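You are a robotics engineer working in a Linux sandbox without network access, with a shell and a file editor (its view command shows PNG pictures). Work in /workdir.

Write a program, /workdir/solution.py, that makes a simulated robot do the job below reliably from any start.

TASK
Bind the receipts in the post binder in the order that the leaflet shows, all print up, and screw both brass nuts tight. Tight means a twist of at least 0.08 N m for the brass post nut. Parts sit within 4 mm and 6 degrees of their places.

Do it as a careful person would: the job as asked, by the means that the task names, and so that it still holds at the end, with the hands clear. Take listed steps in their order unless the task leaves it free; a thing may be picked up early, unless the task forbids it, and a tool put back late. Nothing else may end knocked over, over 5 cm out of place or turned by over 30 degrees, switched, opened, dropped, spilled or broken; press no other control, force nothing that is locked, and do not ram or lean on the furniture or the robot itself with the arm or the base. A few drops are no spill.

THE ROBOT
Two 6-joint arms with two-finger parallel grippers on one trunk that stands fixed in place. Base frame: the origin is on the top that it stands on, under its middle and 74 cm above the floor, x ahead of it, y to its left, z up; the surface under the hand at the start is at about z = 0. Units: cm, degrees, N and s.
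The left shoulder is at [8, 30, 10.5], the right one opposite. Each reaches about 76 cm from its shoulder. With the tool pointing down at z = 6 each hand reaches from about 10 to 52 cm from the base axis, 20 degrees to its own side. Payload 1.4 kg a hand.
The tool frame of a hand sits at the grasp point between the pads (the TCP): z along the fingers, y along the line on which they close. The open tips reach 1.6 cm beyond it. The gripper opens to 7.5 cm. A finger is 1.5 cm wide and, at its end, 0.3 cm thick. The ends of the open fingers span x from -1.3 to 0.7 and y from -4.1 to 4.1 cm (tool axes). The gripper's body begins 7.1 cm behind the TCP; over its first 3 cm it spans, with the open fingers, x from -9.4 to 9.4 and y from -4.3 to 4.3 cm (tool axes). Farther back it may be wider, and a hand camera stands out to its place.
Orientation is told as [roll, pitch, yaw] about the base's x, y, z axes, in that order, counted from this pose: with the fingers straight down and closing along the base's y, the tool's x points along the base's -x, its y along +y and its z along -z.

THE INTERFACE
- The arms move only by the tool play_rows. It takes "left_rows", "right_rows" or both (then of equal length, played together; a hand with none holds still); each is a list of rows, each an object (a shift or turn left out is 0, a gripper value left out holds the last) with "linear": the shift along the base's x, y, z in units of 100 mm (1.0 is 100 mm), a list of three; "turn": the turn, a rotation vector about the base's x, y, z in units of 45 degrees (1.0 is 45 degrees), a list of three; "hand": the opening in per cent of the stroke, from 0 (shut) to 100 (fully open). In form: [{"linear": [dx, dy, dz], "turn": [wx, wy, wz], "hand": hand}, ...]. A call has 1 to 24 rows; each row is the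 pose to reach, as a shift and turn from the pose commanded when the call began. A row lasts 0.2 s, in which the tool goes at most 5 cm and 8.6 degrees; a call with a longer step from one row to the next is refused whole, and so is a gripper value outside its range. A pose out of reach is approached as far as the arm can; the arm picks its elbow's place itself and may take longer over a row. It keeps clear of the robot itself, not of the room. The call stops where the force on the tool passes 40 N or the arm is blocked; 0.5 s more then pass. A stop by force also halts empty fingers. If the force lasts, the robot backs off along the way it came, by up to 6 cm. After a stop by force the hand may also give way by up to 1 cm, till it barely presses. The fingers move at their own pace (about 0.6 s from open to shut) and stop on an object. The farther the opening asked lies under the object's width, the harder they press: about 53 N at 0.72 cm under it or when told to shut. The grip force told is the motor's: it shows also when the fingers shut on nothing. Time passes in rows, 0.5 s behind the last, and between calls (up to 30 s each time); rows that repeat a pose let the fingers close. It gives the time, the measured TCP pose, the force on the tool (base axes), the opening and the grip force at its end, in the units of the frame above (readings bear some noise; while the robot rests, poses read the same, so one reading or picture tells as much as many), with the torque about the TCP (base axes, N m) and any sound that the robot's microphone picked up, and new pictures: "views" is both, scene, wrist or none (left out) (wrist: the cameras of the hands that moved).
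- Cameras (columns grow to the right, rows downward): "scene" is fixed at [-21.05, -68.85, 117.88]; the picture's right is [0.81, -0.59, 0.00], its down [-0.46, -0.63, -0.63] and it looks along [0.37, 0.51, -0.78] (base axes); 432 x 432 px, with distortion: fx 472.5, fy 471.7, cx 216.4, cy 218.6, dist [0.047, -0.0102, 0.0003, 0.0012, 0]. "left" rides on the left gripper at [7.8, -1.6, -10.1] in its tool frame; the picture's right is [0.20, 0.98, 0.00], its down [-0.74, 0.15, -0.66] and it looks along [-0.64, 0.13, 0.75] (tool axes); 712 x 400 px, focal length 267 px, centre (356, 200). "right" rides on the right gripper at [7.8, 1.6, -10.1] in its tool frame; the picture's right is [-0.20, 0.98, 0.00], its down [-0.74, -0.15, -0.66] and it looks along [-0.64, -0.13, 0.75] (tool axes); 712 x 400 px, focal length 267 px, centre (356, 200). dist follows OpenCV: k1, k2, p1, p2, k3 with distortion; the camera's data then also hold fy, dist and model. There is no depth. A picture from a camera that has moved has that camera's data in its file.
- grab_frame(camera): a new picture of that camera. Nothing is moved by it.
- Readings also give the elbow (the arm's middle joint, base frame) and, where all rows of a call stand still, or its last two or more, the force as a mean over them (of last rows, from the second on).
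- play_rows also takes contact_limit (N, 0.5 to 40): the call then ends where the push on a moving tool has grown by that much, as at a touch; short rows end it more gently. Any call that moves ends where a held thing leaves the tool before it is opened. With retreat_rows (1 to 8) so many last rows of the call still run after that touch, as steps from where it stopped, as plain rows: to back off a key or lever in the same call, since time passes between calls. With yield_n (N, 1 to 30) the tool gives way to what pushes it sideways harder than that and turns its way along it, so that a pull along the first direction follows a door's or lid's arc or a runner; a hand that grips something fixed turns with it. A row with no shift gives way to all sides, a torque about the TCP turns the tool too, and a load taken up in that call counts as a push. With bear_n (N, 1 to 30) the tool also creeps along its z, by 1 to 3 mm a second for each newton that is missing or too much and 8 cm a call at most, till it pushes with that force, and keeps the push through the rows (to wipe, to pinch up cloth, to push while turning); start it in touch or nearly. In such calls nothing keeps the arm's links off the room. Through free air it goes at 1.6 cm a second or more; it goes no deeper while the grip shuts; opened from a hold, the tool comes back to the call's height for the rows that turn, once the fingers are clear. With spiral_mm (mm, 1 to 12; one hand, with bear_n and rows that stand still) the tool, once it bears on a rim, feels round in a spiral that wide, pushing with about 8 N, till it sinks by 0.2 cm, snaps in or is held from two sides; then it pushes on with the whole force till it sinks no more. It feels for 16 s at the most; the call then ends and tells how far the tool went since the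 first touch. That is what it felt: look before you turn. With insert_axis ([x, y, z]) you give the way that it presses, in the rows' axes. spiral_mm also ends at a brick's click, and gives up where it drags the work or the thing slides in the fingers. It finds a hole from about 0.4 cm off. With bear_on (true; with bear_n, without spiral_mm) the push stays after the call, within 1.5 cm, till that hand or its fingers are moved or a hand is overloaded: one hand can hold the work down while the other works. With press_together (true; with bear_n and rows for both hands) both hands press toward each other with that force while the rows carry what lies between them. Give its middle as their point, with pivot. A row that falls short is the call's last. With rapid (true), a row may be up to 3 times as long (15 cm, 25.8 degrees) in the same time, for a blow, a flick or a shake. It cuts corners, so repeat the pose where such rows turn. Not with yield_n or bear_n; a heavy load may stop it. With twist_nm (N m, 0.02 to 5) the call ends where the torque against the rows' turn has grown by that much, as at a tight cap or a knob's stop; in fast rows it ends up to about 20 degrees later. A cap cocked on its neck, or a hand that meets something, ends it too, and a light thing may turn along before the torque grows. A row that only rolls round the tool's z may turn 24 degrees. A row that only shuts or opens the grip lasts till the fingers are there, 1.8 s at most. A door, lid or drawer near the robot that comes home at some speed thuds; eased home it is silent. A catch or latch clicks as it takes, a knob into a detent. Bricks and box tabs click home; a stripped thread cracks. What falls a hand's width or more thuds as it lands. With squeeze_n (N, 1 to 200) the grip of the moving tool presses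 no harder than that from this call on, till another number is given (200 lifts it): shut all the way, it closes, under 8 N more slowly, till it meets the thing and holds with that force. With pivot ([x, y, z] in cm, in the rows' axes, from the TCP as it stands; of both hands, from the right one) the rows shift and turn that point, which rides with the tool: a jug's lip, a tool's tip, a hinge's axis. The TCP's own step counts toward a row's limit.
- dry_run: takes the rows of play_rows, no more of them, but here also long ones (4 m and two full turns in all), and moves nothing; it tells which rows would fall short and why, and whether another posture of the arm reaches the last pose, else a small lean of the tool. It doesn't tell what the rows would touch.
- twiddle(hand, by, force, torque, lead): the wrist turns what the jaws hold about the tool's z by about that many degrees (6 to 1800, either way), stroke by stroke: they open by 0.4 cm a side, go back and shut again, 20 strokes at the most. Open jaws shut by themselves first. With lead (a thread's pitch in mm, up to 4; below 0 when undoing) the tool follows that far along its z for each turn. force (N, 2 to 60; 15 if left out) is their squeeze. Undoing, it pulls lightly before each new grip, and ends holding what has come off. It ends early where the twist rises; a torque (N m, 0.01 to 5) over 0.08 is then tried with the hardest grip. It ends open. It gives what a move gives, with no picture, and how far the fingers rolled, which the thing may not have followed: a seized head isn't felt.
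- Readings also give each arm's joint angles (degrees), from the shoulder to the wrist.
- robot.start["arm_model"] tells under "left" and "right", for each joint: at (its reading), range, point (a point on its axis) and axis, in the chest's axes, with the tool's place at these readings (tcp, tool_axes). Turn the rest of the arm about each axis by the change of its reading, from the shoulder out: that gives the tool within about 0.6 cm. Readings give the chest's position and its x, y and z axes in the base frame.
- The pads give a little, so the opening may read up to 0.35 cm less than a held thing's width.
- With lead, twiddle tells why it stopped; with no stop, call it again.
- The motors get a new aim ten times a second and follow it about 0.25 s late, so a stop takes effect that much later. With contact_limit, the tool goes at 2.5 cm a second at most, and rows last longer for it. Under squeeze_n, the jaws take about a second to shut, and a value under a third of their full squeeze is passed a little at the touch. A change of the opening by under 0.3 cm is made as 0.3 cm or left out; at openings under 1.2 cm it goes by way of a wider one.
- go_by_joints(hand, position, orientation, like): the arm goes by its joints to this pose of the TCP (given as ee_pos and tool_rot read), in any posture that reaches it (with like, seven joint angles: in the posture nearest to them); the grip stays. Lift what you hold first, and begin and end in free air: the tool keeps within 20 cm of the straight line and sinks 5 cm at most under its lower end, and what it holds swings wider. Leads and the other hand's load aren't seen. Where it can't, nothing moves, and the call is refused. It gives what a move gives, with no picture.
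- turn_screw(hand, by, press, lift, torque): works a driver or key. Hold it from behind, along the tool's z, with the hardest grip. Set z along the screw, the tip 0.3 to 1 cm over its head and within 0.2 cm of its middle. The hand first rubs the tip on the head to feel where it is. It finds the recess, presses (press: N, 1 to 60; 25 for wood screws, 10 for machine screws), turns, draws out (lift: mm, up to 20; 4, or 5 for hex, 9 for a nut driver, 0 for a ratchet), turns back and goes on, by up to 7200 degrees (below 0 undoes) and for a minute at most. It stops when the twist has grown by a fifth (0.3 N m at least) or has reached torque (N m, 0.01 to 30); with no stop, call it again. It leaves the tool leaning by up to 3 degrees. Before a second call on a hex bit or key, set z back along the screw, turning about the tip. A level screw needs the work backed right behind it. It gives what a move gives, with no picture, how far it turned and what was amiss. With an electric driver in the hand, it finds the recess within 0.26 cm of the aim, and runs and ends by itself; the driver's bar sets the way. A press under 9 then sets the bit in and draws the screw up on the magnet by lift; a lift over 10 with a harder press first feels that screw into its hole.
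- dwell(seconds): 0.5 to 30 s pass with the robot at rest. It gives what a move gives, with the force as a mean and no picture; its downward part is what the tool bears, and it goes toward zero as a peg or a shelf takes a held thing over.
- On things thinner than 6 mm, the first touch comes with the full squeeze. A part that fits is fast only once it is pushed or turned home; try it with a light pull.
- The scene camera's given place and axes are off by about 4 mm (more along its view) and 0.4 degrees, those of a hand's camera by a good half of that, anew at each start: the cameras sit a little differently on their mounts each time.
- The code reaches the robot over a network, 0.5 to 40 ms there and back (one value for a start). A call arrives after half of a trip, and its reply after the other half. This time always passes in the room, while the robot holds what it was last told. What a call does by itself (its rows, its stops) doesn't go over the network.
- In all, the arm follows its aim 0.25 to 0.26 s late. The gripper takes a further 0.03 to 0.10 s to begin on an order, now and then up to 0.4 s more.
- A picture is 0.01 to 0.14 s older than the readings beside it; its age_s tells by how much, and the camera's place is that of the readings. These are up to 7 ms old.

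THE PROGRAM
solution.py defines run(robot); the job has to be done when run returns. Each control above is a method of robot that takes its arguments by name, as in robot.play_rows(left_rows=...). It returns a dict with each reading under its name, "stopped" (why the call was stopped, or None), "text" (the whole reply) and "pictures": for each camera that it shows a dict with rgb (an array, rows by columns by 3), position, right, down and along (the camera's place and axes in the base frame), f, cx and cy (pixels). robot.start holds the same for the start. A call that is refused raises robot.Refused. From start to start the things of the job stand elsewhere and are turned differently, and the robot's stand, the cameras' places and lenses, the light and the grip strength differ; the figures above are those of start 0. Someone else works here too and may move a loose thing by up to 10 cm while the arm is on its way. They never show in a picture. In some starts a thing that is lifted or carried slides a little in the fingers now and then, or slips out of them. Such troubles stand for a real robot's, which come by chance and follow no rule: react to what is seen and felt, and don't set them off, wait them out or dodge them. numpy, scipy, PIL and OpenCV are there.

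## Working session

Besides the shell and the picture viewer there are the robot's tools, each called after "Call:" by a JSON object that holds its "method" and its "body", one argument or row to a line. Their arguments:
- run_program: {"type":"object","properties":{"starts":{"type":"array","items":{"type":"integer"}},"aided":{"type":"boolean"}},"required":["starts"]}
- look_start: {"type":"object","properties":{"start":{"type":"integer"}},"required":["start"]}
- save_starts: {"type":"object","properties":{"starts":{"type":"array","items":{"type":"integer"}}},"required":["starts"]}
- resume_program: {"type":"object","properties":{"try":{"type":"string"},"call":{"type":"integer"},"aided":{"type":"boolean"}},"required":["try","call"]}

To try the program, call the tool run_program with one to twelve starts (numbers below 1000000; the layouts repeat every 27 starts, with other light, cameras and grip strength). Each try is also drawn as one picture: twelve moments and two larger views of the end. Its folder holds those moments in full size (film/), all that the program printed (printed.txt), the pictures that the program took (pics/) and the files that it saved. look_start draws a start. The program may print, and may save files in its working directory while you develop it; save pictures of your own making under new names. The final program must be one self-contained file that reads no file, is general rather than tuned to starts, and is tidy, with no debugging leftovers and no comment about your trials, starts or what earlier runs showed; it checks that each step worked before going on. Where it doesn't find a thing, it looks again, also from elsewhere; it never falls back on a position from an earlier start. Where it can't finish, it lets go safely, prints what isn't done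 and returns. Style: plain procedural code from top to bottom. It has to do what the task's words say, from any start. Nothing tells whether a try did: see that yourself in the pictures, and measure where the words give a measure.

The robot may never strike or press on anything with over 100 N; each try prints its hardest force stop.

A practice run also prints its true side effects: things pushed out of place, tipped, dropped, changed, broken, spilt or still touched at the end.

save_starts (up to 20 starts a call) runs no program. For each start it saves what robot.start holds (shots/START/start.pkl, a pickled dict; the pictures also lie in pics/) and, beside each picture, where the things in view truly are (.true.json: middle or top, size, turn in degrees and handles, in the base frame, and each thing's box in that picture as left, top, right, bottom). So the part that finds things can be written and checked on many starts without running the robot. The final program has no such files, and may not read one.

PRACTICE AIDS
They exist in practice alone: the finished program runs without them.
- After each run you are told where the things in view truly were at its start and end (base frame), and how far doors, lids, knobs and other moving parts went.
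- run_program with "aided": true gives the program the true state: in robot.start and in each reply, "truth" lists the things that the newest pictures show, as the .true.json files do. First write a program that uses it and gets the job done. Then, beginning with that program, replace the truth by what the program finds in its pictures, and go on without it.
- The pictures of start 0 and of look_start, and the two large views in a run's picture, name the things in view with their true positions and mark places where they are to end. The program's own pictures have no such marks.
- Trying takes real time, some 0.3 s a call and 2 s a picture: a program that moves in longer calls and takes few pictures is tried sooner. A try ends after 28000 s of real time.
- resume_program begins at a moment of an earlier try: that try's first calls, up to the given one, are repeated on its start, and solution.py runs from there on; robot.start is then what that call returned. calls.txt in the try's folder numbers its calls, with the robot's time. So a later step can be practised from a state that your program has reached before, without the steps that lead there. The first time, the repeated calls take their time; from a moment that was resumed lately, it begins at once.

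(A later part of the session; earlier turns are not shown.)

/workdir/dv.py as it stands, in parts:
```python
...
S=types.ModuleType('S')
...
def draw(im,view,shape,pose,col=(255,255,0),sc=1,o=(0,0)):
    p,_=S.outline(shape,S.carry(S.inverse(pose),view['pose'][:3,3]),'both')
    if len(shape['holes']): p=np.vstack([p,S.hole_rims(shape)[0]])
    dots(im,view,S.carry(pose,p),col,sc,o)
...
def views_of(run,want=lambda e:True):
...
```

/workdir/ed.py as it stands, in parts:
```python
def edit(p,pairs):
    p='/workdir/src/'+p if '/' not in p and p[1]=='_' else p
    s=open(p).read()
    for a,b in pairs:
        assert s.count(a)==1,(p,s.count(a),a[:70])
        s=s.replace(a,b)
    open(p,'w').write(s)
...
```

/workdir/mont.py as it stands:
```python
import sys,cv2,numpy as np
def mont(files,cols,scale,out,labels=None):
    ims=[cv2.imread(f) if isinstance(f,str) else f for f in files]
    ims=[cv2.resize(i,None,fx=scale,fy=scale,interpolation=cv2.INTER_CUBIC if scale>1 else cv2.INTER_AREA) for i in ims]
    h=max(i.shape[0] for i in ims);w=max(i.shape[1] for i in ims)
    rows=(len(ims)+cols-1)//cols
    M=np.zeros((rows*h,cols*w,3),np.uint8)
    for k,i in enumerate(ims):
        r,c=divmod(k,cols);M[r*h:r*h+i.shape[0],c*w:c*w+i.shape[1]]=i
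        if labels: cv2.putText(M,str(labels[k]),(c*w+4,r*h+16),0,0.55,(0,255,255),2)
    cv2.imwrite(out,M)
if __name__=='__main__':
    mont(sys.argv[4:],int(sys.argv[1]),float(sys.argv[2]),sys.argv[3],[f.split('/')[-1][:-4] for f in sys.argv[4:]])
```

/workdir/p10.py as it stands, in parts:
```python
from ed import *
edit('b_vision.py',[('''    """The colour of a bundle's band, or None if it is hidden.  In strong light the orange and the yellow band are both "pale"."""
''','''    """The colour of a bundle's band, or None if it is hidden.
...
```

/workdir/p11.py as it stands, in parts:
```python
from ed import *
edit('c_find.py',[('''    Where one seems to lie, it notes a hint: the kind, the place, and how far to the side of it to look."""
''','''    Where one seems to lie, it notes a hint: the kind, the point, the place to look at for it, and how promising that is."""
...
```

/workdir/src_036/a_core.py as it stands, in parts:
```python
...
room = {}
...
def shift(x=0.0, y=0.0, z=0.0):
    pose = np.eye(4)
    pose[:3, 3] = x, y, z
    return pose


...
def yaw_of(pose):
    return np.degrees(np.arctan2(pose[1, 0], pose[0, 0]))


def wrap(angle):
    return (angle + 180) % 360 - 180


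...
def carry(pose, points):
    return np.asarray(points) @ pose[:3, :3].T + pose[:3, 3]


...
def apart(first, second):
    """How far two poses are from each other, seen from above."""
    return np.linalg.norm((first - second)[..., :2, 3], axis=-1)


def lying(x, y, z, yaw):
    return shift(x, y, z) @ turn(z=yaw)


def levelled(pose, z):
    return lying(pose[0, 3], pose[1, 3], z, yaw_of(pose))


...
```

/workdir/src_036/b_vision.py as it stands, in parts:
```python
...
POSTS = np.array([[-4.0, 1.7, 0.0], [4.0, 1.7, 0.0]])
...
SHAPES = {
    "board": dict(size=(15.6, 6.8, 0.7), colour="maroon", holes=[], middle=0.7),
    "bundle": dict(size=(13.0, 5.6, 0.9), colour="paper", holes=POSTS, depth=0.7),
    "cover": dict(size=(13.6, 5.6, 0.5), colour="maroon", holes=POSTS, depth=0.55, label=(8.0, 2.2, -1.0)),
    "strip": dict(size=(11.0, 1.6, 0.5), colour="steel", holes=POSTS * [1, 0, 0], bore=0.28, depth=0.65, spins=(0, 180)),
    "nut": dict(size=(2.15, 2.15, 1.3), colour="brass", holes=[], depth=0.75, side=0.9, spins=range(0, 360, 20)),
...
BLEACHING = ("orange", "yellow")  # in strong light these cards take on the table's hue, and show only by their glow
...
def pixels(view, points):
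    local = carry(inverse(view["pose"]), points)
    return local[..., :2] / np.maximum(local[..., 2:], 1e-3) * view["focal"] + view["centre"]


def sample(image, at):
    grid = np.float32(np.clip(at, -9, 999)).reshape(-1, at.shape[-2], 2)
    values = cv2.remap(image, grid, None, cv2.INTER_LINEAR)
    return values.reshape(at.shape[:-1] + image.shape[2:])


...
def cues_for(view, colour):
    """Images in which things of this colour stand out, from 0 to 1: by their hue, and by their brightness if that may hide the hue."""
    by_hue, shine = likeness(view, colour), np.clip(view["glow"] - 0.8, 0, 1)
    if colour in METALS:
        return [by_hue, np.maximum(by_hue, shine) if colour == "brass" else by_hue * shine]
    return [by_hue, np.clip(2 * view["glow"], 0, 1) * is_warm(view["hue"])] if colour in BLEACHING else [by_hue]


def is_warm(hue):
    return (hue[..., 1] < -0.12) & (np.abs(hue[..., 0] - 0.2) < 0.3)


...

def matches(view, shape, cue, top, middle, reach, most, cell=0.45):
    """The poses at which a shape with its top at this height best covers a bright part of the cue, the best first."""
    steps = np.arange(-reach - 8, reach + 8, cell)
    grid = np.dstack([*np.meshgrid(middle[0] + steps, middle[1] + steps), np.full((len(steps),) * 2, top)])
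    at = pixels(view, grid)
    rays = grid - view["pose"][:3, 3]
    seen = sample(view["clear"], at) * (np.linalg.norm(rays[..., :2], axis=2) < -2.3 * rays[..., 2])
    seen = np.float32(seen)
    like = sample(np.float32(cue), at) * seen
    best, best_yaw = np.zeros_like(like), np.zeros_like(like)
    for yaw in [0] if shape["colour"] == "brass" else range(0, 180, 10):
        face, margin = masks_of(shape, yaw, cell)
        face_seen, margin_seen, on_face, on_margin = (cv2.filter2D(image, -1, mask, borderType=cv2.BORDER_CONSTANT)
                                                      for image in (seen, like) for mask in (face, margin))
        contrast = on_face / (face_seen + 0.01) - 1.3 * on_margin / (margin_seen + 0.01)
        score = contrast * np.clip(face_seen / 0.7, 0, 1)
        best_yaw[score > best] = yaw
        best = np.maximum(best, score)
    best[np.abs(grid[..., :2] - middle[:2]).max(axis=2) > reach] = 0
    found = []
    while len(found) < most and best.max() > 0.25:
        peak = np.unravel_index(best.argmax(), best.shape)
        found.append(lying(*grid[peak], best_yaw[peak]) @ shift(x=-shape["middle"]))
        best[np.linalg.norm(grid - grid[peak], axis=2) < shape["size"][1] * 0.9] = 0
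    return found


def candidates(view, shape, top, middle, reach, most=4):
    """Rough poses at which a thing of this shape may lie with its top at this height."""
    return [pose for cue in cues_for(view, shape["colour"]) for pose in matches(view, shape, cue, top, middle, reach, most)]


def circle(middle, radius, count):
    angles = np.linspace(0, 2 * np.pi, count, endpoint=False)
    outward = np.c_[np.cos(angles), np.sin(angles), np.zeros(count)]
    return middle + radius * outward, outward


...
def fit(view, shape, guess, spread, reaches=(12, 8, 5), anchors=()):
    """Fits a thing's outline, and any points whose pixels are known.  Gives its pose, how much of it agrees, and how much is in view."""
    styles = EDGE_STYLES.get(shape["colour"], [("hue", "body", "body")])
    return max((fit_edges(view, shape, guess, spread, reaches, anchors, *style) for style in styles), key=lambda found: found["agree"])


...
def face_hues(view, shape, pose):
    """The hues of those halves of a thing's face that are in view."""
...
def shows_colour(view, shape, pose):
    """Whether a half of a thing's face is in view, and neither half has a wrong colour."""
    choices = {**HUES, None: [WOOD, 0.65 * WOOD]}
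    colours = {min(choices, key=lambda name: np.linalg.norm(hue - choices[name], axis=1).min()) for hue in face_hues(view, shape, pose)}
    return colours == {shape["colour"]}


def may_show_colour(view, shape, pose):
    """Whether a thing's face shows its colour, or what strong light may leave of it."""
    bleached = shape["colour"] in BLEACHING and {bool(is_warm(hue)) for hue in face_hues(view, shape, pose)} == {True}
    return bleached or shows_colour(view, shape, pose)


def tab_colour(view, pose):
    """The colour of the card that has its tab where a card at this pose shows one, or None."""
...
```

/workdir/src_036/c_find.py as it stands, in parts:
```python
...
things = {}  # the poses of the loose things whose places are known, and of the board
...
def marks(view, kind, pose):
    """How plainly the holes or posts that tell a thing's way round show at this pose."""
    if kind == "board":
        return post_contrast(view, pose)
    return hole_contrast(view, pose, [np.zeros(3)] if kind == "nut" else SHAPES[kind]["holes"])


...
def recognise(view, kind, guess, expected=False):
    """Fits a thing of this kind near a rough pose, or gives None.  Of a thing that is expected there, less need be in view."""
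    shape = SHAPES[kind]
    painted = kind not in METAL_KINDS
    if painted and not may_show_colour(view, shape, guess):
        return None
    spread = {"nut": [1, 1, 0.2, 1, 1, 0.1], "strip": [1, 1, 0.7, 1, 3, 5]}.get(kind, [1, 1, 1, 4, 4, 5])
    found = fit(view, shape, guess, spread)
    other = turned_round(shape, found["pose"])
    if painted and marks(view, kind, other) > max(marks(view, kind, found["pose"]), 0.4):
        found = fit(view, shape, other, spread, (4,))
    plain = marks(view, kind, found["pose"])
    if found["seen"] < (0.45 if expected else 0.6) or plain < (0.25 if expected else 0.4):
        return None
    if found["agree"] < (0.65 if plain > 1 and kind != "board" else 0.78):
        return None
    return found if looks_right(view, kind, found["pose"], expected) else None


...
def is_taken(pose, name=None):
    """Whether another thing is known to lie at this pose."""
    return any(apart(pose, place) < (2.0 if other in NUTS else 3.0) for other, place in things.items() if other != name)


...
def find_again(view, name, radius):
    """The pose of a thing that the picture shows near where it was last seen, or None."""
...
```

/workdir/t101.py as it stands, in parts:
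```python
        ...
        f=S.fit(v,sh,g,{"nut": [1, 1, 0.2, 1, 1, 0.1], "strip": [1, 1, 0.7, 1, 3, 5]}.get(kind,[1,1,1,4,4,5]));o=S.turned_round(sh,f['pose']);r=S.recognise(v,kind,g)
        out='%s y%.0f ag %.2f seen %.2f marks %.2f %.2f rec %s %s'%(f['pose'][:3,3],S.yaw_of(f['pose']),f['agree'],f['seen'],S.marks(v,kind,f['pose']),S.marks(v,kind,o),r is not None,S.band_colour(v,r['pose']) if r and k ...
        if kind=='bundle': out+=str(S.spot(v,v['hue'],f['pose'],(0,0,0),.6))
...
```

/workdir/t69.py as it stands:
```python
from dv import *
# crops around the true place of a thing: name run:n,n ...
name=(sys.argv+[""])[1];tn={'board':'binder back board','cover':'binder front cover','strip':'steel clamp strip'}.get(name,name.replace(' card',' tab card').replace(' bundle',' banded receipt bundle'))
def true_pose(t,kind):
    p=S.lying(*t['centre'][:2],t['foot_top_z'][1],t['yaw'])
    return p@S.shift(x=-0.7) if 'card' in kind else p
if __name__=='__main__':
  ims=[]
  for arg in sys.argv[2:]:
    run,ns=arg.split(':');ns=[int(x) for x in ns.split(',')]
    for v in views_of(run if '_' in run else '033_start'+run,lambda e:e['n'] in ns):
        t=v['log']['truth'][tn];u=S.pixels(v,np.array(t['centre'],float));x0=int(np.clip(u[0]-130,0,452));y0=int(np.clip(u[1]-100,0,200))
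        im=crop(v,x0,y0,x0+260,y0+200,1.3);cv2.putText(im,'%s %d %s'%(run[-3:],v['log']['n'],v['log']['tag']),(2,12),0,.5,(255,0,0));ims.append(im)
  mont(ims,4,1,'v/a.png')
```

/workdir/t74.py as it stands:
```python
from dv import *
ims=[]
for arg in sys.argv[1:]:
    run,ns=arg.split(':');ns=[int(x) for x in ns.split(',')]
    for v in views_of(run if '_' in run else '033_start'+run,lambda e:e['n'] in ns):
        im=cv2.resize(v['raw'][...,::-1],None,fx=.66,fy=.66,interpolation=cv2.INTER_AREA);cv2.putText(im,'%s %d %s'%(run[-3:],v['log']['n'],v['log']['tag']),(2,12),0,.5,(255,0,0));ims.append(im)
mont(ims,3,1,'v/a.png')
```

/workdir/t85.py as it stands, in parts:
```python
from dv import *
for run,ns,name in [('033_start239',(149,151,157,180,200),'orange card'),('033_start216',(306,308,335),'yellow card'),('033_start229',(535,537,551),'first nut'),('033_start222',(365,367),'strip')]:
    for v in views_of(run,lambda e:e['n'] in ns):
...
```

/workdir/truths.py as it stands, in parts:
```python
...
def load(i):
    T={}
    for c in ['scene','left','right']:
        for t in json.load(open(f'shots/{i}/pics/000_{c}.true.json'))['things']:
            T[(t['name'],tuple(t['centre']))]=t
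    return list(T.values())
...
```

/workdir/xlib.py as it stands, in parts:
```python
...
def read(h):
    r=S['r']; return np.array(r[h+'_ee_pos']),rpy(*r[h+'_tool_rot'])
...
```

View /workdir/v/a.png

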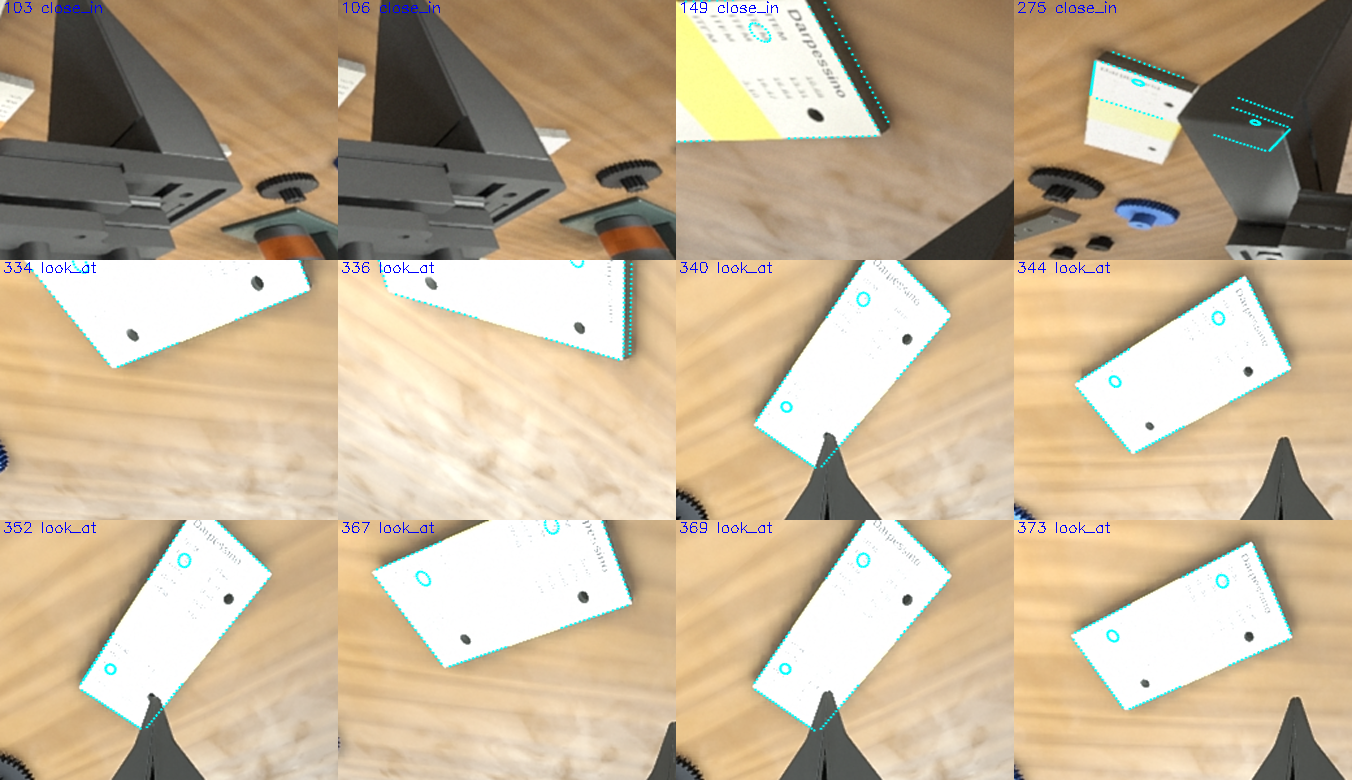

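```bash
cd /workdir && sed -n 203,219p runs/037_start338/notes.txt | cut -c1-190; python3 t101.py 037_start338 "yellow card" 19.8,3.1,1.5 300 380 | cut -c1-160 | head -30
```

```text
[308 628s] stud  [-1.  1.] 0.73
[309 630s] lowered [-0.01  0.01  0.01] F [7.5, -0.8, 1.4] T [-0.15, 0.1, -0.04] w 5.51 g 53.3
[312 632s] stud  [ 1.25 -1.75] 0.52
[312 632s] stud  [0.  0.5] 0.66
[312 632s] top red bundle ag 0.96 seen 1.00 d [ 0.1  -0.07 -0.11] [-0.31  0.15  0.11] T[32.4, -21.9] y-89.0 t0 z[4.1, 5.0] T[32.4, -22.6] y-90.0 t0 z[0.0, 8.3]
[312 632s] studs  [ 1.41 -1.64  0.12  0.47] [-0.08  0.05  0.11 -0.57]
[314 640s] == relay yellow card right straight lean 0 along -5 [ 32.   -40.93   0.2 ] [  0.   0. -20.] from [17.88  3.17  1.5 ] [ 0.    0.   21.81] 0
[317 648s] close yellow card None T[20.4, 3.4] y22.0 t0 z[1.3, 1.5]
[319 651s] TROUBLE yellow card it is not where it was
[325 664s] == plan yellow card right straight lean 0 along -0 [0.  0.  4.6] [0. 0. 0.] from [17.69  2.57  1.5 ] [ 0.    0.   22.29]
[329 678s] stud  [1.   1.25] 0.66
[329 678s] stud  [-0.25 -0.25] 0.39
[329 678s] top red bundle ag 0.90 seen 1.00 d [-0.    0.09  0.03] [ 0.63 -0.41  0.99] T[32.4, -21.9] y-89.0 t0 z[4.1, 5.0] T[32.4, -22.6] y-90.0 t0 z[0.0, 8.3]
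[329 678s] studs  [ 0.45  0.95 -0.58 -0.01] [ 0.05 -0.01 -0.05 -0.34]
[332 686s] close yellow card None T[20.4, 3.4] y22.0 t0 z[1.3, 1.5]
[334 690s] TROUBLE yellow card it is not where it was
[340 703s] == plan yellow card right straight lean -5 along -0 [ 0.  -0.   4.6] [-0.  0. -0.] from [17.75  2.53  1.5 ] [ 0.    0.   22.35]
317 close_in d22 [19.42  5.12  1.24] y59 ag 0.20 seen 0.77 marks 0.01 0.16 rec False 
319 look_at d24 [12.78  1.08  2.04] y6 ag 0.18 seen 0.82 marks 0.05 0.03 rec False 
325 look_at d23 [17.39  2.93  1.21] y22 ag 0.93 seen 1.00 marks 2.08 0.04 rec True 
332 close_in d19 [22.43  2.54 -0.58] y21 ag 0.51 seen 1.00 marks 0.12 0.11 rec False 
334 look_at d24 [18.18 -0.42 -1.56] y94 ag 0.29 seen 0.86 marks 0.09 0.06 rec False 
340 look_at d23 [17.65  2.56  1.51] y22 ag 0.93 seen 1.00 marks 1.88 0.07 rec True 
347 close_in d19 [21.18  3.03  2.29] y21 ag 0.99 seen 1.00 marks 3.03 0.10 rec False 
349 look_at d24 [17.19  7.83  2.81] y93 ag 0.32 seen 0.89 marks 0.11 0.07 rec False 
355 look_at d24 [17.79  2.56  1.52] y22 ag 0.96 seen 1.00 marks 1.87 0.09 rec True 
362 close_in d19 [20.25  3.47  1.53] y34 ag 0.33 seen 1.00 marks 0.06 0.03 rec False 
364 look_at d24 [18.42 -0.02 -2.71] y97 ag 0.28 seen 0.88 marks 0.14 0.05 rec False 
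370 look_at d23 [17.87  2.52  1.52] y23 ag 0.95 seen 1.00 marks 1.84 0.07 rec True 
377 close_in d20 [21.12  3.05  2.37] y22 ag 1.00 seen 1.00 marks 2.71 0.06 rec True 
379 look_at d24 [16.83  8.52  1.49] y96 ag 0.40 seen 0.98 marks 0.15 0.04 rec False 
```

View /workdir/v/a.png

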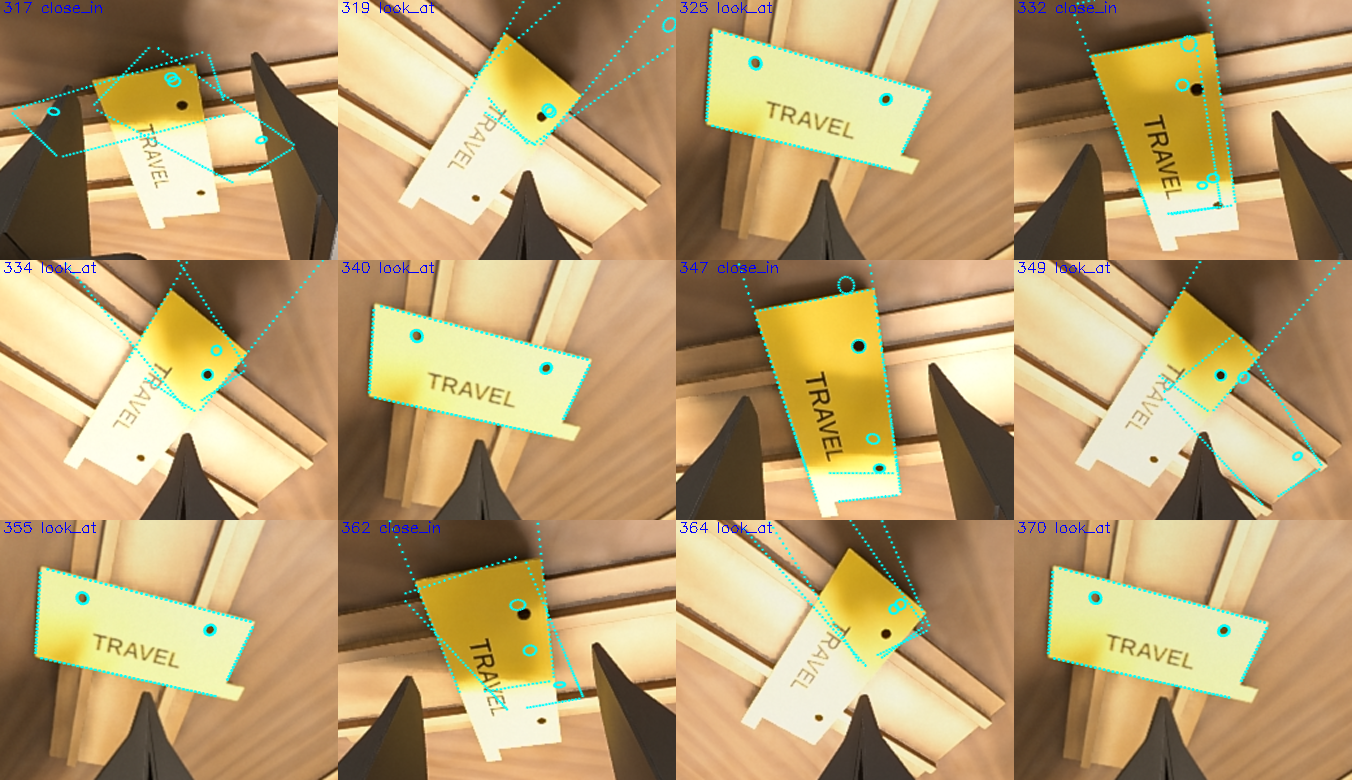

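```bash
cd /workdir && cp -r src src_037 && cat > p15.py <<'E'
from ed import *
edit('b_vision.py',[
('''def matches(view, shape, cue, top, middle, reach, most, cell=0.45):
    """The poses at which a shape with its top at this height best covers a bright part of the cue, the best first."""
    steps = np.arange(-reach - 8, reach + 8, cell)
    grid = np.dstack([*np.meshgrid(middle[0] + steps, middle[1] + steps), np.full((len(steps),) * 2, top)])
    at = pixels(view, grid)
    rays = grid - view["pose"][:3, 3]
    seen = sample(view["clear"], at) * (np.linalg.norm(rays[..., :2], axis=2) < -2.3 * rays[..., 2])
    seen = np.float32(seen)
''','''def level_grid(view, top, middle, reach, cell):
    """Points on a level grid at this height, their pixels, and whether they are in view."""
    steps = np.arange(-reach, reach, cell)
    grid = np.dstack([*np.meshgrid(middle[0] + steps, middle[1] + steps), np.full((len(steps),) * 2, top)])
    at, rays = pixels(view, grid), grid - view["pose"][:3, 3]
    return grid, at, np.float32(sample(view["clear"], at) * (np.linalg.norm(rays[..., :2], axis=2) < -2.3 * rays[..., 2]))


def matches(view, shape, cue, top, middle, reach, most, cell=0.45):
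    """The poses at which a shape with its top at this height best covers a bright part of the cue, the best first."""
    grid, at, seen = level_grid(view, top, middle, reach + 8, cell)
'''),
('''def candidates(view, shape, top, middle, reach, most=4):
    """Rough poses at which a thing of this shape may lie with its top at this height."""
    return [pose for cue in cues_for(view, shape["colour"]) for pose in matches(view, shape, cue, top, middle, reach, most)]
''','''def hole_pairs(view, top, middle, reach):
    """The poses at which two dark dots would be the holes of a sheet that lies at about this height."""
    grid, at, seen = level_grid(view, top, middle, reach + 4, 0.12)
    green = cv2.blur(np.log(sample(view["rgb"], at)[..., 1] + 10), (3, 3))
    darkness = (cv2.erode(green, cv2.circle(np.zeros((11, 11), np.uint8), (5, 5), 5, 1)) - green) * seen
    peaks = (darkness == cv2.dilate(darkness, np.ones((9, 9)))) & (darkness > 0.2)
    eye, poses = view["pose"][:3, 3], []
    for first, second in itertools.permutations(grid[peaks][np.argsort(-darkness[peaks])[:14]], 2):
        x, y, _ = second - first
        scale = 2 * POSTS[1, 0] / np.hypot(x, y)
        if abs(scale - 1) < 0.1:
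            poses.append(lying(*eye + scale * ((first + second) / 2 - eye), np.degrees(np.arctan2(y, x))) @ shift(y=-POSTS[1, 1]))
    return poses


def candidates(view, shape, top, middle, reach, most=4):
    """Rough poses at which a thing of this shape may lie with its top at this height."""
    poses = [pose for cue in cues_for(view, shape["colour"]) for pose in matches(view, shape, cue, top, middle, reach, most)]
    return poses + hole_pairs(view, top, middle, reach) if shape["colour"] in BLEACHING else poses
'''),
('''    bleached = shape["colour"] in BLEACHING and {bool(is_warm(hue)) for hue in face_hues(view, shape, pose)} == {True}
    return bleached or shows_colour(view, shape, pose)
''','''    hues = face_hues(view, shape, pose)
    return shape["colour"] in BLEACHING and len(hues) > 0 and is_warm(np.mean(hues, axis=0)) or shows_colour(view, shape, pose)
''')])
edit('c_find.py',[('''    found = fit(view, shape, guess, spread)
    other''','''    found = fit(view, shape, guess, spread)
    if shape["colour"] in BLEACHING:
        found = max(found, fit(view, shape, guess, spread, ()), key=lambda one: one["agree"])
    other''')])
E
python3 p15.py; cat > t102.py <<'E'
# evaluate recognition of the orange / yellow cards in look_at and close_in pictures
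import sys,glob
from dv import *
import types
if sys.argv[1]!='src':
    exec(compile(''.join(open(f).read() for f in sorted(glob.glob('/workdir/%s/[a-y]_*.py'%sys.argv[1]))),'sol','exec'),S.__dict__)
from t69 import true_pose
tot=[0,0,0,0,0];t0=time.time()
for run in sys.argv[2:]:
    r=[0,0,0,0,0];bad=[];miss=[]
    for v in views_of(run,lambda e:e['tag'] in('look_at','close_in') and len(e['bound'])<9 and not e['holds']):
        e=v['log'];mid=v['pose'][:3,3]+22*v['pose'][:3,2]
        for kind in('orange card','yellow card'):
            if kind in e['bound']: continue
            t=e['truth'].get(kind.replace(' card',' tab card'))
            if t is None: continue
            P=true_pose(t,kind);c=S.carry(P,[(x,y,0) for x in(-6,0,6) for y in(-2.5,2.5)])
            vis=S.sample(v['clear'],S.pixels(v,c)[None]).mean()>0.8 and np.linalg.norm(v['pose'][:3,3]-P[:3,3])<28 and P[2,3]<2
            hit=False
            for g in S.candidates(v,S.SHAPES[kind],1.5,mid,26,2):
                f=S.recognise(v,kind,g)
                if f is None: continue
                if S.apart(f['pose'],P)<5 and abs(S.wrap(S.yaw_of(f['pose'])-S.yaw_of(P)))<15: hit=True
                elif f['pose'][0,3]<54: bad.append((e['n'],kind[0],f['pose'][:3,3].round(0),P[:3,3].round(0)))
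            r[0]+=vis;r[1]+=vis and hit
            if vis and not hit: miss.append('%d%s'%(e['n'],kind[0]))
            if vis:
                S.things[kind]=S.shift(1,-1)@P;S.room.setdefault('moved',set());r[2]+=S.find_again(v,kind,8) is not None
    print(run,'visible %d found %d again %d'%tuple(r[:3]),'miss',*miss[:8],'BAD',*bad[:3],flush=True);tot=np.add(tot,r)
print(tot,time.time()-t0)
E
R="037_start338 037_start333 036_start291 037_start325 037_start332 036_start303"
(timeout 560 python3 t102.py src_037 $R > o1.txt 2>&1 &) ; timeout 560 python3 t102.py src $R > o2.txt 2>&1; cut -c1-220 o1.txt o2.txt
```

```text
037_start338 visible 46 found 18 again 16 miss 108o 110o 124o 126o 138o 212y 317y 319y BAD
037_start333 visible 5 found 4 again 5 miss 59y BAD
036_start291 visible 8 found 8 again 8 miss BAD
037_start325 visible 3 found 3 again 3 miss BAD
037_start332 visible 4 found 4 again 4 miss BAD
036_start303 visible 5 found 5 again 5 miss BAD
[71 42 41  0  0] 136.76139497756958
037_start338 visible 46 found 41 again 17 miss 108o 110o 124o 126o 212y BAD
037_start333 visible 5 found 5 again 5 miss BAD (39, 'y', array([46., 34.,  1.]), array([21., 31.,  2.]))
036_start291 visible 8 found 8 again 8 miss BAD
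037_start325 visible 3 found 3 again 3 miss BAD
037_start332 visible 4 found 4 again 4 miss BAD (7, 'o', array([47., 16.,  1.]), array([46., 12.,  2.]))
036_start303 visible 5 found 5 again 5 miss BAD
[71 66 42  0  0] 279.68028235435486
```

```bash
cd /workdir && cat > t103.py <<'E'
from dv import *
from t69 import true_pose
ims=[]
for arg in sys.argv[1:]:
  run,n,kind=arg.split(':');kind+=' card';sh=S.SHAPES[kind]
  for v in views_of(run,lambda e:e['n']==int(n)):
    P=true_pose(v['log']['truth'][kind.replace(' card',' tab card')],kind);im=v['raw'][...,::-1].copy();mid=v['pose'][:3,3]+22*v['pose'][:3,2]
    print(arg,'true',P[:3,3],S.yaw_of(P))
    for g in S.candidates(v,sh,1.5,mid,26,2):
        f=max(S.fit(v,sh,g,[1,1,1,4,4,5]),S.fit(v,sh,g,[1,1,1,4,4,5],()),key=lambda o:o['agree']);p=f['pose']
        if f['agree']<0.55: continue
        r=S.recognise(v,kind,g)
        print('  ',p[:3,3],'%.0f'%S.yaw_of(p),'ag %.2f seen %.2f marks %.2f'%(f['agree'],f['seen'],S.marks(v,kind,p)),'tab',S.tab_colour(v,p),'hues',np.array(S.face_hues(v,sh,p)).ravel(),S.shows_colour(v,sh,p),'rec',r is not None,S.recognise(v,kind,g,True) is not None)
        if r: draw(im,v,sh,r['pose'])
    ims.append(im)
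mont(ims,2,1,'v/a.png')
E
python3 t103.py 037_start333:39:yellow 037_start332:7:orange 037_start338:108:orange 037_start338:332:yellow | cut -c1-200
```

```text
037_start333:39:yellow true [21.3  30.95  1.5 ] -4.0
   [20.27 30.73  1.52] -6 ag 0.95 seen 0.84 marks 2.89 tab yellow hues [ 0.17 -0.81  0.14 -0.78] True rec True True
   [14.92 31.25  1.55] -5 ag 0.62 seen 0.50 marks 0.01 tab None hues [ 0.14 -0.76] True rec False False
   [20.26 30.73  1.52] 174 ag 0.72 seen 0.86 marks 0.01 tab None hues [ 0.14 -0.78  0.17 -0.8 ] True rec True True
   [20.22 30.71  1.59] -6 ag 0.95 seen 0.84 marks 2.89 tab yellow hues [ 0.17 -0.81  0.14 -0.77] True rec True True
   [20.68 34.17  1.11] 173 ag 0.58 seen 0.83 marks 2.92 tab None hues [ 0.16 -0.48  0.16 -0.57] True rec False False
   [19.36 22.15  1.59] -6 ag 0.99 seen 0.92 marks 2.20 tab None hues [-0.32  0.61 -0.31  0.62] False rec False False
   [17.13 -0.79  0.85] 86 ag 0.94 seen 1.00 marks 1.88 tab None hues [ 0.02 -0.    0.03 -0.02] False rec False False
   [45.47 30.59  1.81] -2 ag 0.93 seen 1.00 marks 1.30 tab orange hues [ 0.53 -0.63  0.54 -0.68] False rec False False
   [45.89 39.28  2.07] -3 ag 0.94 seen 1.00 marks 1.13 tab None hues [0.41 0.09 0.41 0.08] False rec False False
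   [44.71 41.73  3.09] 178 ag 0.57 seen 1.00 marks 0.87 tab None hues [ 0.3  -0.14  0.29 -0.16] False rec False False
   [46.15 34.1   1.35] 178 ag 0.67 seen 1.00 marks 1.27 tab yellow hues [ 0.35 -0.36  0.38 -0.46] False rec True True
037_start332:7:orange true [46.5 11.8  1.5] 0.0
   [45.8  11.93  2.03] -1 ag 0.96 seen 1.00 marks 2.34 tab orange hues [ 0.51 -0.59  0.55 -0.67] True rec True True
   [ 37.3  -15.72   1.85] 87 ag 0.58 seen 0.72 marks 0.15 tab None hues [ 0.23 -0.24  0.24 -0.22] False rec False False
   [45.79 11.92  2.04] -1 ag 0.96 seen 1.00 marks 2.34 tab orange hues [ 0.51 -0.59  0.55 -0.67] True rec True True
   [45.7   3.28  1.98] -1 ag 0.95 seen 1.00 marks 2.44 tab red hues [ 0.91  0.01  0.99 -0.01] False rec False False
   [47.24  6.54  0.54] 178 ag 0.64 seen 1.00 marks 1.85 tab None hues [ 0.63 -0.14  0.49 -0.18] False rec False False
   [46.77 15.65  1.14] 178 ag 0.66 seen 1.00 marks 2.45 tab None hues [ 0.37 -0.39  0.35 -0.42] True rec True True
037_start338:108:orange true [46.5  1.8  1.5] 0.0
   [45.67 -0.49  2.47] 167 ag 0.62 seen 1.00 marks 0.35 tab None hues [ 0.28 -0.36  0.37 -0.44] False rec False False
037_start338:332:yellow true [19.75  3.14  1.5 ] 22.0
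   [19.2   2.29  2.2 ] 21 ag 0.56 seen 1.00 marks 0.10 tab None hues [ 0.2  -0.62 -0.01 -0.29] True rec False False
   [21.21  2.93  1.67] 19 ag 0.57 seen 1.00 marks 1.54 tab None hues [ 0.19 -1.18 -0.02 -0.04] False rec False False
   [21.28  3.11  2.28] 22 ag 1.00 seen 1.00 marks 2.61 tab yellow hues [ 0.19 -1.21 -0.02 -0.01] False rec True True
   [21.28  3.11  2.28] 21 ag 1.00 seen 1.00 marks 2.61 tab yellow hues [ 0.19 -1.21 -0.02 -0.01] False rec True True
```

View /workdir/v/a.png

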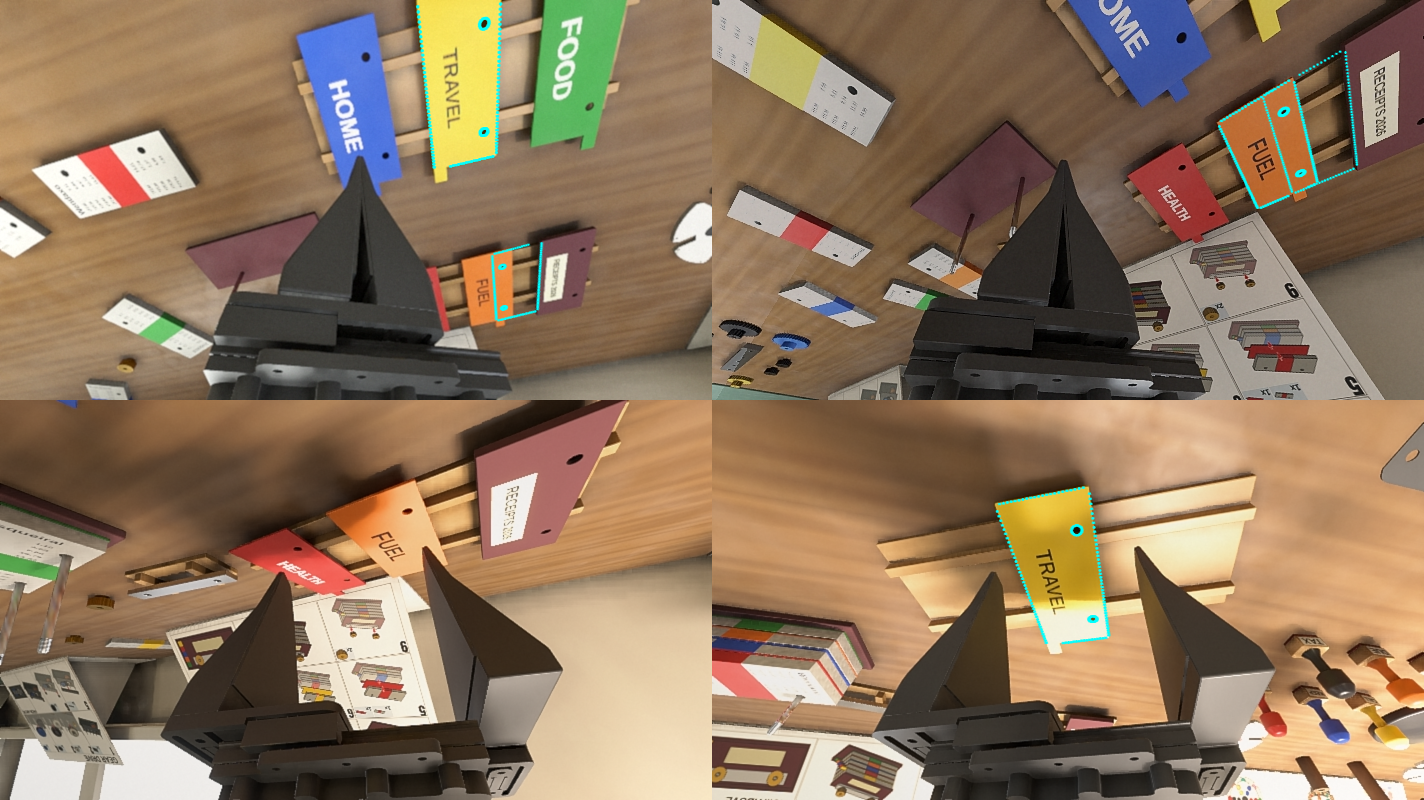

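```bash
cd /workdir && cat > p16.py <<'E'
from ed import *
edit('b_vision.py',[
('''def hole_pairs(view, top, middle, reach):
    """The poses at which two dark dots would be the holes of a sheet that lies at about this height."""''',
'''def hole_pairs(view, shape, top, middle, reach):
    """The poses, at about this height, at which two dark dots are a sheet's holes and its outline shows round them."""'''),
('''            poses.append(lying(*eye + scale * ((first + second) / 2 - eye), np.degrees(np.arctan2(y, x))) @ shift(y=-POSTS[1, 1]))
    return poses
''','''            guesses.append(lying(*eye + scale * ((first + second) / 2 - eye), np.degrees(np.arctan2(y, x))) @ shift(y=-POSTS[1, 1]))
    fits = [fit(view, shape, guess, [1, 1, 1, 4, 4, 5], ()) for guess in guesses if may_show_colour(view, shape, guess)]
    return [levelled(found["pose"], found["pose"][2, 3]) for found in fits if found["agree"] > 0.8]
'''),("eye, poses = view","eye, guesses = view"),("hole_pairs(view, top, middle, reach) if","hole_pairs(view, shape, top, middle, reach) if")])
E
python3 p16.py; python3 - <<'E'
from dv import *
from t69 import true_pose
for v in views_of('037_start338',lambda e:e['n'] in(332,319,347,362)):
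    kind='yellow card';last=S.things[kind];print(v['log']['n'],last[:3,3],list(S.things))
    for g in S.candidates(v,S.SHAPES[kind],1.5,last[:3,3],8):
        f=S.recognise(v,kind,g,S.apart(g,last)<3.5);print('  ',g[:3,3],S.yaw_of(g),f and f['pose'][:3,3],f and S.is_taken(f['pose'],kind))
    print(S.find_again(v,kind,8))
E
grep -n "def apart" -A4 src/a_core.py
```

```text
319 [17.88  3.17  1.5 ] ['cover', 'strip', 'first nut', 'second nut', 'board', 'yellow bundle', 'yellow card']
   [14.48 -0.68  1.5 ] 40.0 None None
   [18.98  4.72  1.5 ] 59.99999999999999 None None
   [19.88 -1.13  1.5 ] 119.99999999999999 None None
   [13.58  2.02  1.5 ] 0.0 None None
   [17.63 -1.13  1.5 ] 90.0 None None
   [17.18  7.42  1.5 ] 100.0 None None
   [25.28 -4.73  1.5 ] 70.0 None None
   [21.5   2.97  2.4 ] 21.33243853621608 [21.5   2.98  2.4 ] True
None
332 [17.69  2.57  1.5 ] ['cover', 'strip', 'first nut', 'second nut', 'board', 'yellow bundle', 'yellow card']
   [20.14  2.77  1.5 ] 29.999999999999996 None None
   [24.64  0.07  1.5 ] 130.0 None None
   [22.39  0.97  1.5 ] 0.0 [21.26  3.06  2.03] True
   [18.34  5.02  1.5 ] 90.0 None None
   [14.74  0.97  1.5 ] 10.0 None None
   [10.69  5.92  1.5 ] 80.0 None None
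   [21.28  3.11  2.28] 21.501614937747327 [21.28  3.11  2.28] True
None
347 [17.75  2.53  1.5 ] ['cover', 'strip', 'first nut', 'second nut', 'board', 'yellow bundle', 'yellow card']
   [20.65  2.73  1.5 ] 20.0 [21.18  3.03  2.29] True
   [25.15  0.03  1.5 ] 110.0 None None
   [22.9   7.68  1.5 ] 100.0 None None
   [15.7   0.93  1.5 ] 20.0 None None
   [11.2  -1.77  1.5 ] 110.0 None None
   [21.55  2.73  1.5 ] 20.0 [21.18  3.03  2.29] True
   [15.25  1.38  1.5 ] 0.0 None None
   [10.75  4.08  1.5 ] 90.0 None None
   [21.18  3.03  2.29] 21.42598768937824 [21.18  3.03  2.29] True
None
362 [17.86  2.55  1.5 ] ['cover', 'strip', 'first nut', 'second nut', 'board', 'yellow bundle', 'yellow card']
   [16.26  0.95  1.5 ] 20.0 None None
   [21.21  2.75  1.5 ] 20.0 [21.28  3.15  2.26] True
   [18.51 10.4   1.5 ] 140.0 None None
   [20.31  4.55  1.5 ] 50.0 None None
   [13.11 10.4   1.5 ] 20.0 None None
   [21.28  3.15  2.26] 21.403497608809502 [21.28  3.15  2.26] True
None
69:def apart(first, second):
70-    """How far two poses are from each other, seen from above."""
71-    return np.linalg.norm((first - second)[..., :2, 3], axis=-1)
72-
73-
```

```bash
cd /workdir && python3 - <<'E'
from dv import *
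L=pickle.load(open('runs/037_start338/log.pkl','rb'));last=None
for e in L:
    s=str({k:v[:3,3].round(1) for k,v in e['things'].items() if k in('yellow bundle','yellow card','first nut','second nut')})
    if s!=last and e['n']<330: print(e['n'],e['tag'],s)
    last=s
E
python3 t74.py 037_start338:$(python3 - <<'E'
import pickle
L=pickle.load(open('runs/037_start338/log.pkl','rb'))
print(','.join(str(e['n']) for e in L[:9]))
E
)
```

```text
7 look_at {'first nut': array([ 42.3, -31. ,   1.3]), 'second nut': array([ 48.9, -55.6,   1.3])}
29 look_at {'first nut': array([ 42.3, -31. ,   1.3]), 'second nut': array([ 48.9, -55.6,   1.3]), 'yellow bundle': array([21.3,  2.6,  0.9])}
44 look_at {'first nut': array([ 42.3, -31. ,   1.3]), 'second nut': array([ 48.9, -55.6,   1.3]), 'yellow bundle': array([21.3,  2.6,  0.9]), 'yellow card': array([17.9,  3.2,  1.5])}
325 look_at {'first nut': array([ 42.3, -31. ,   1.3]), 'second nut': array([ 48.9, -55.6,   1.3]), 'yellow bundle': array([21.3,  2.6,  0.9])}
329 measure_binder {'first nut': array([ 42.3, -31. ,   1.3]), 'second nut': array([ 48.9, -55.6,   1.3]), 'yellow bundle': array([21.3,  2.6,  0.9]), 'yellow card': array([17.7,  2.6,  1.5])}
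```

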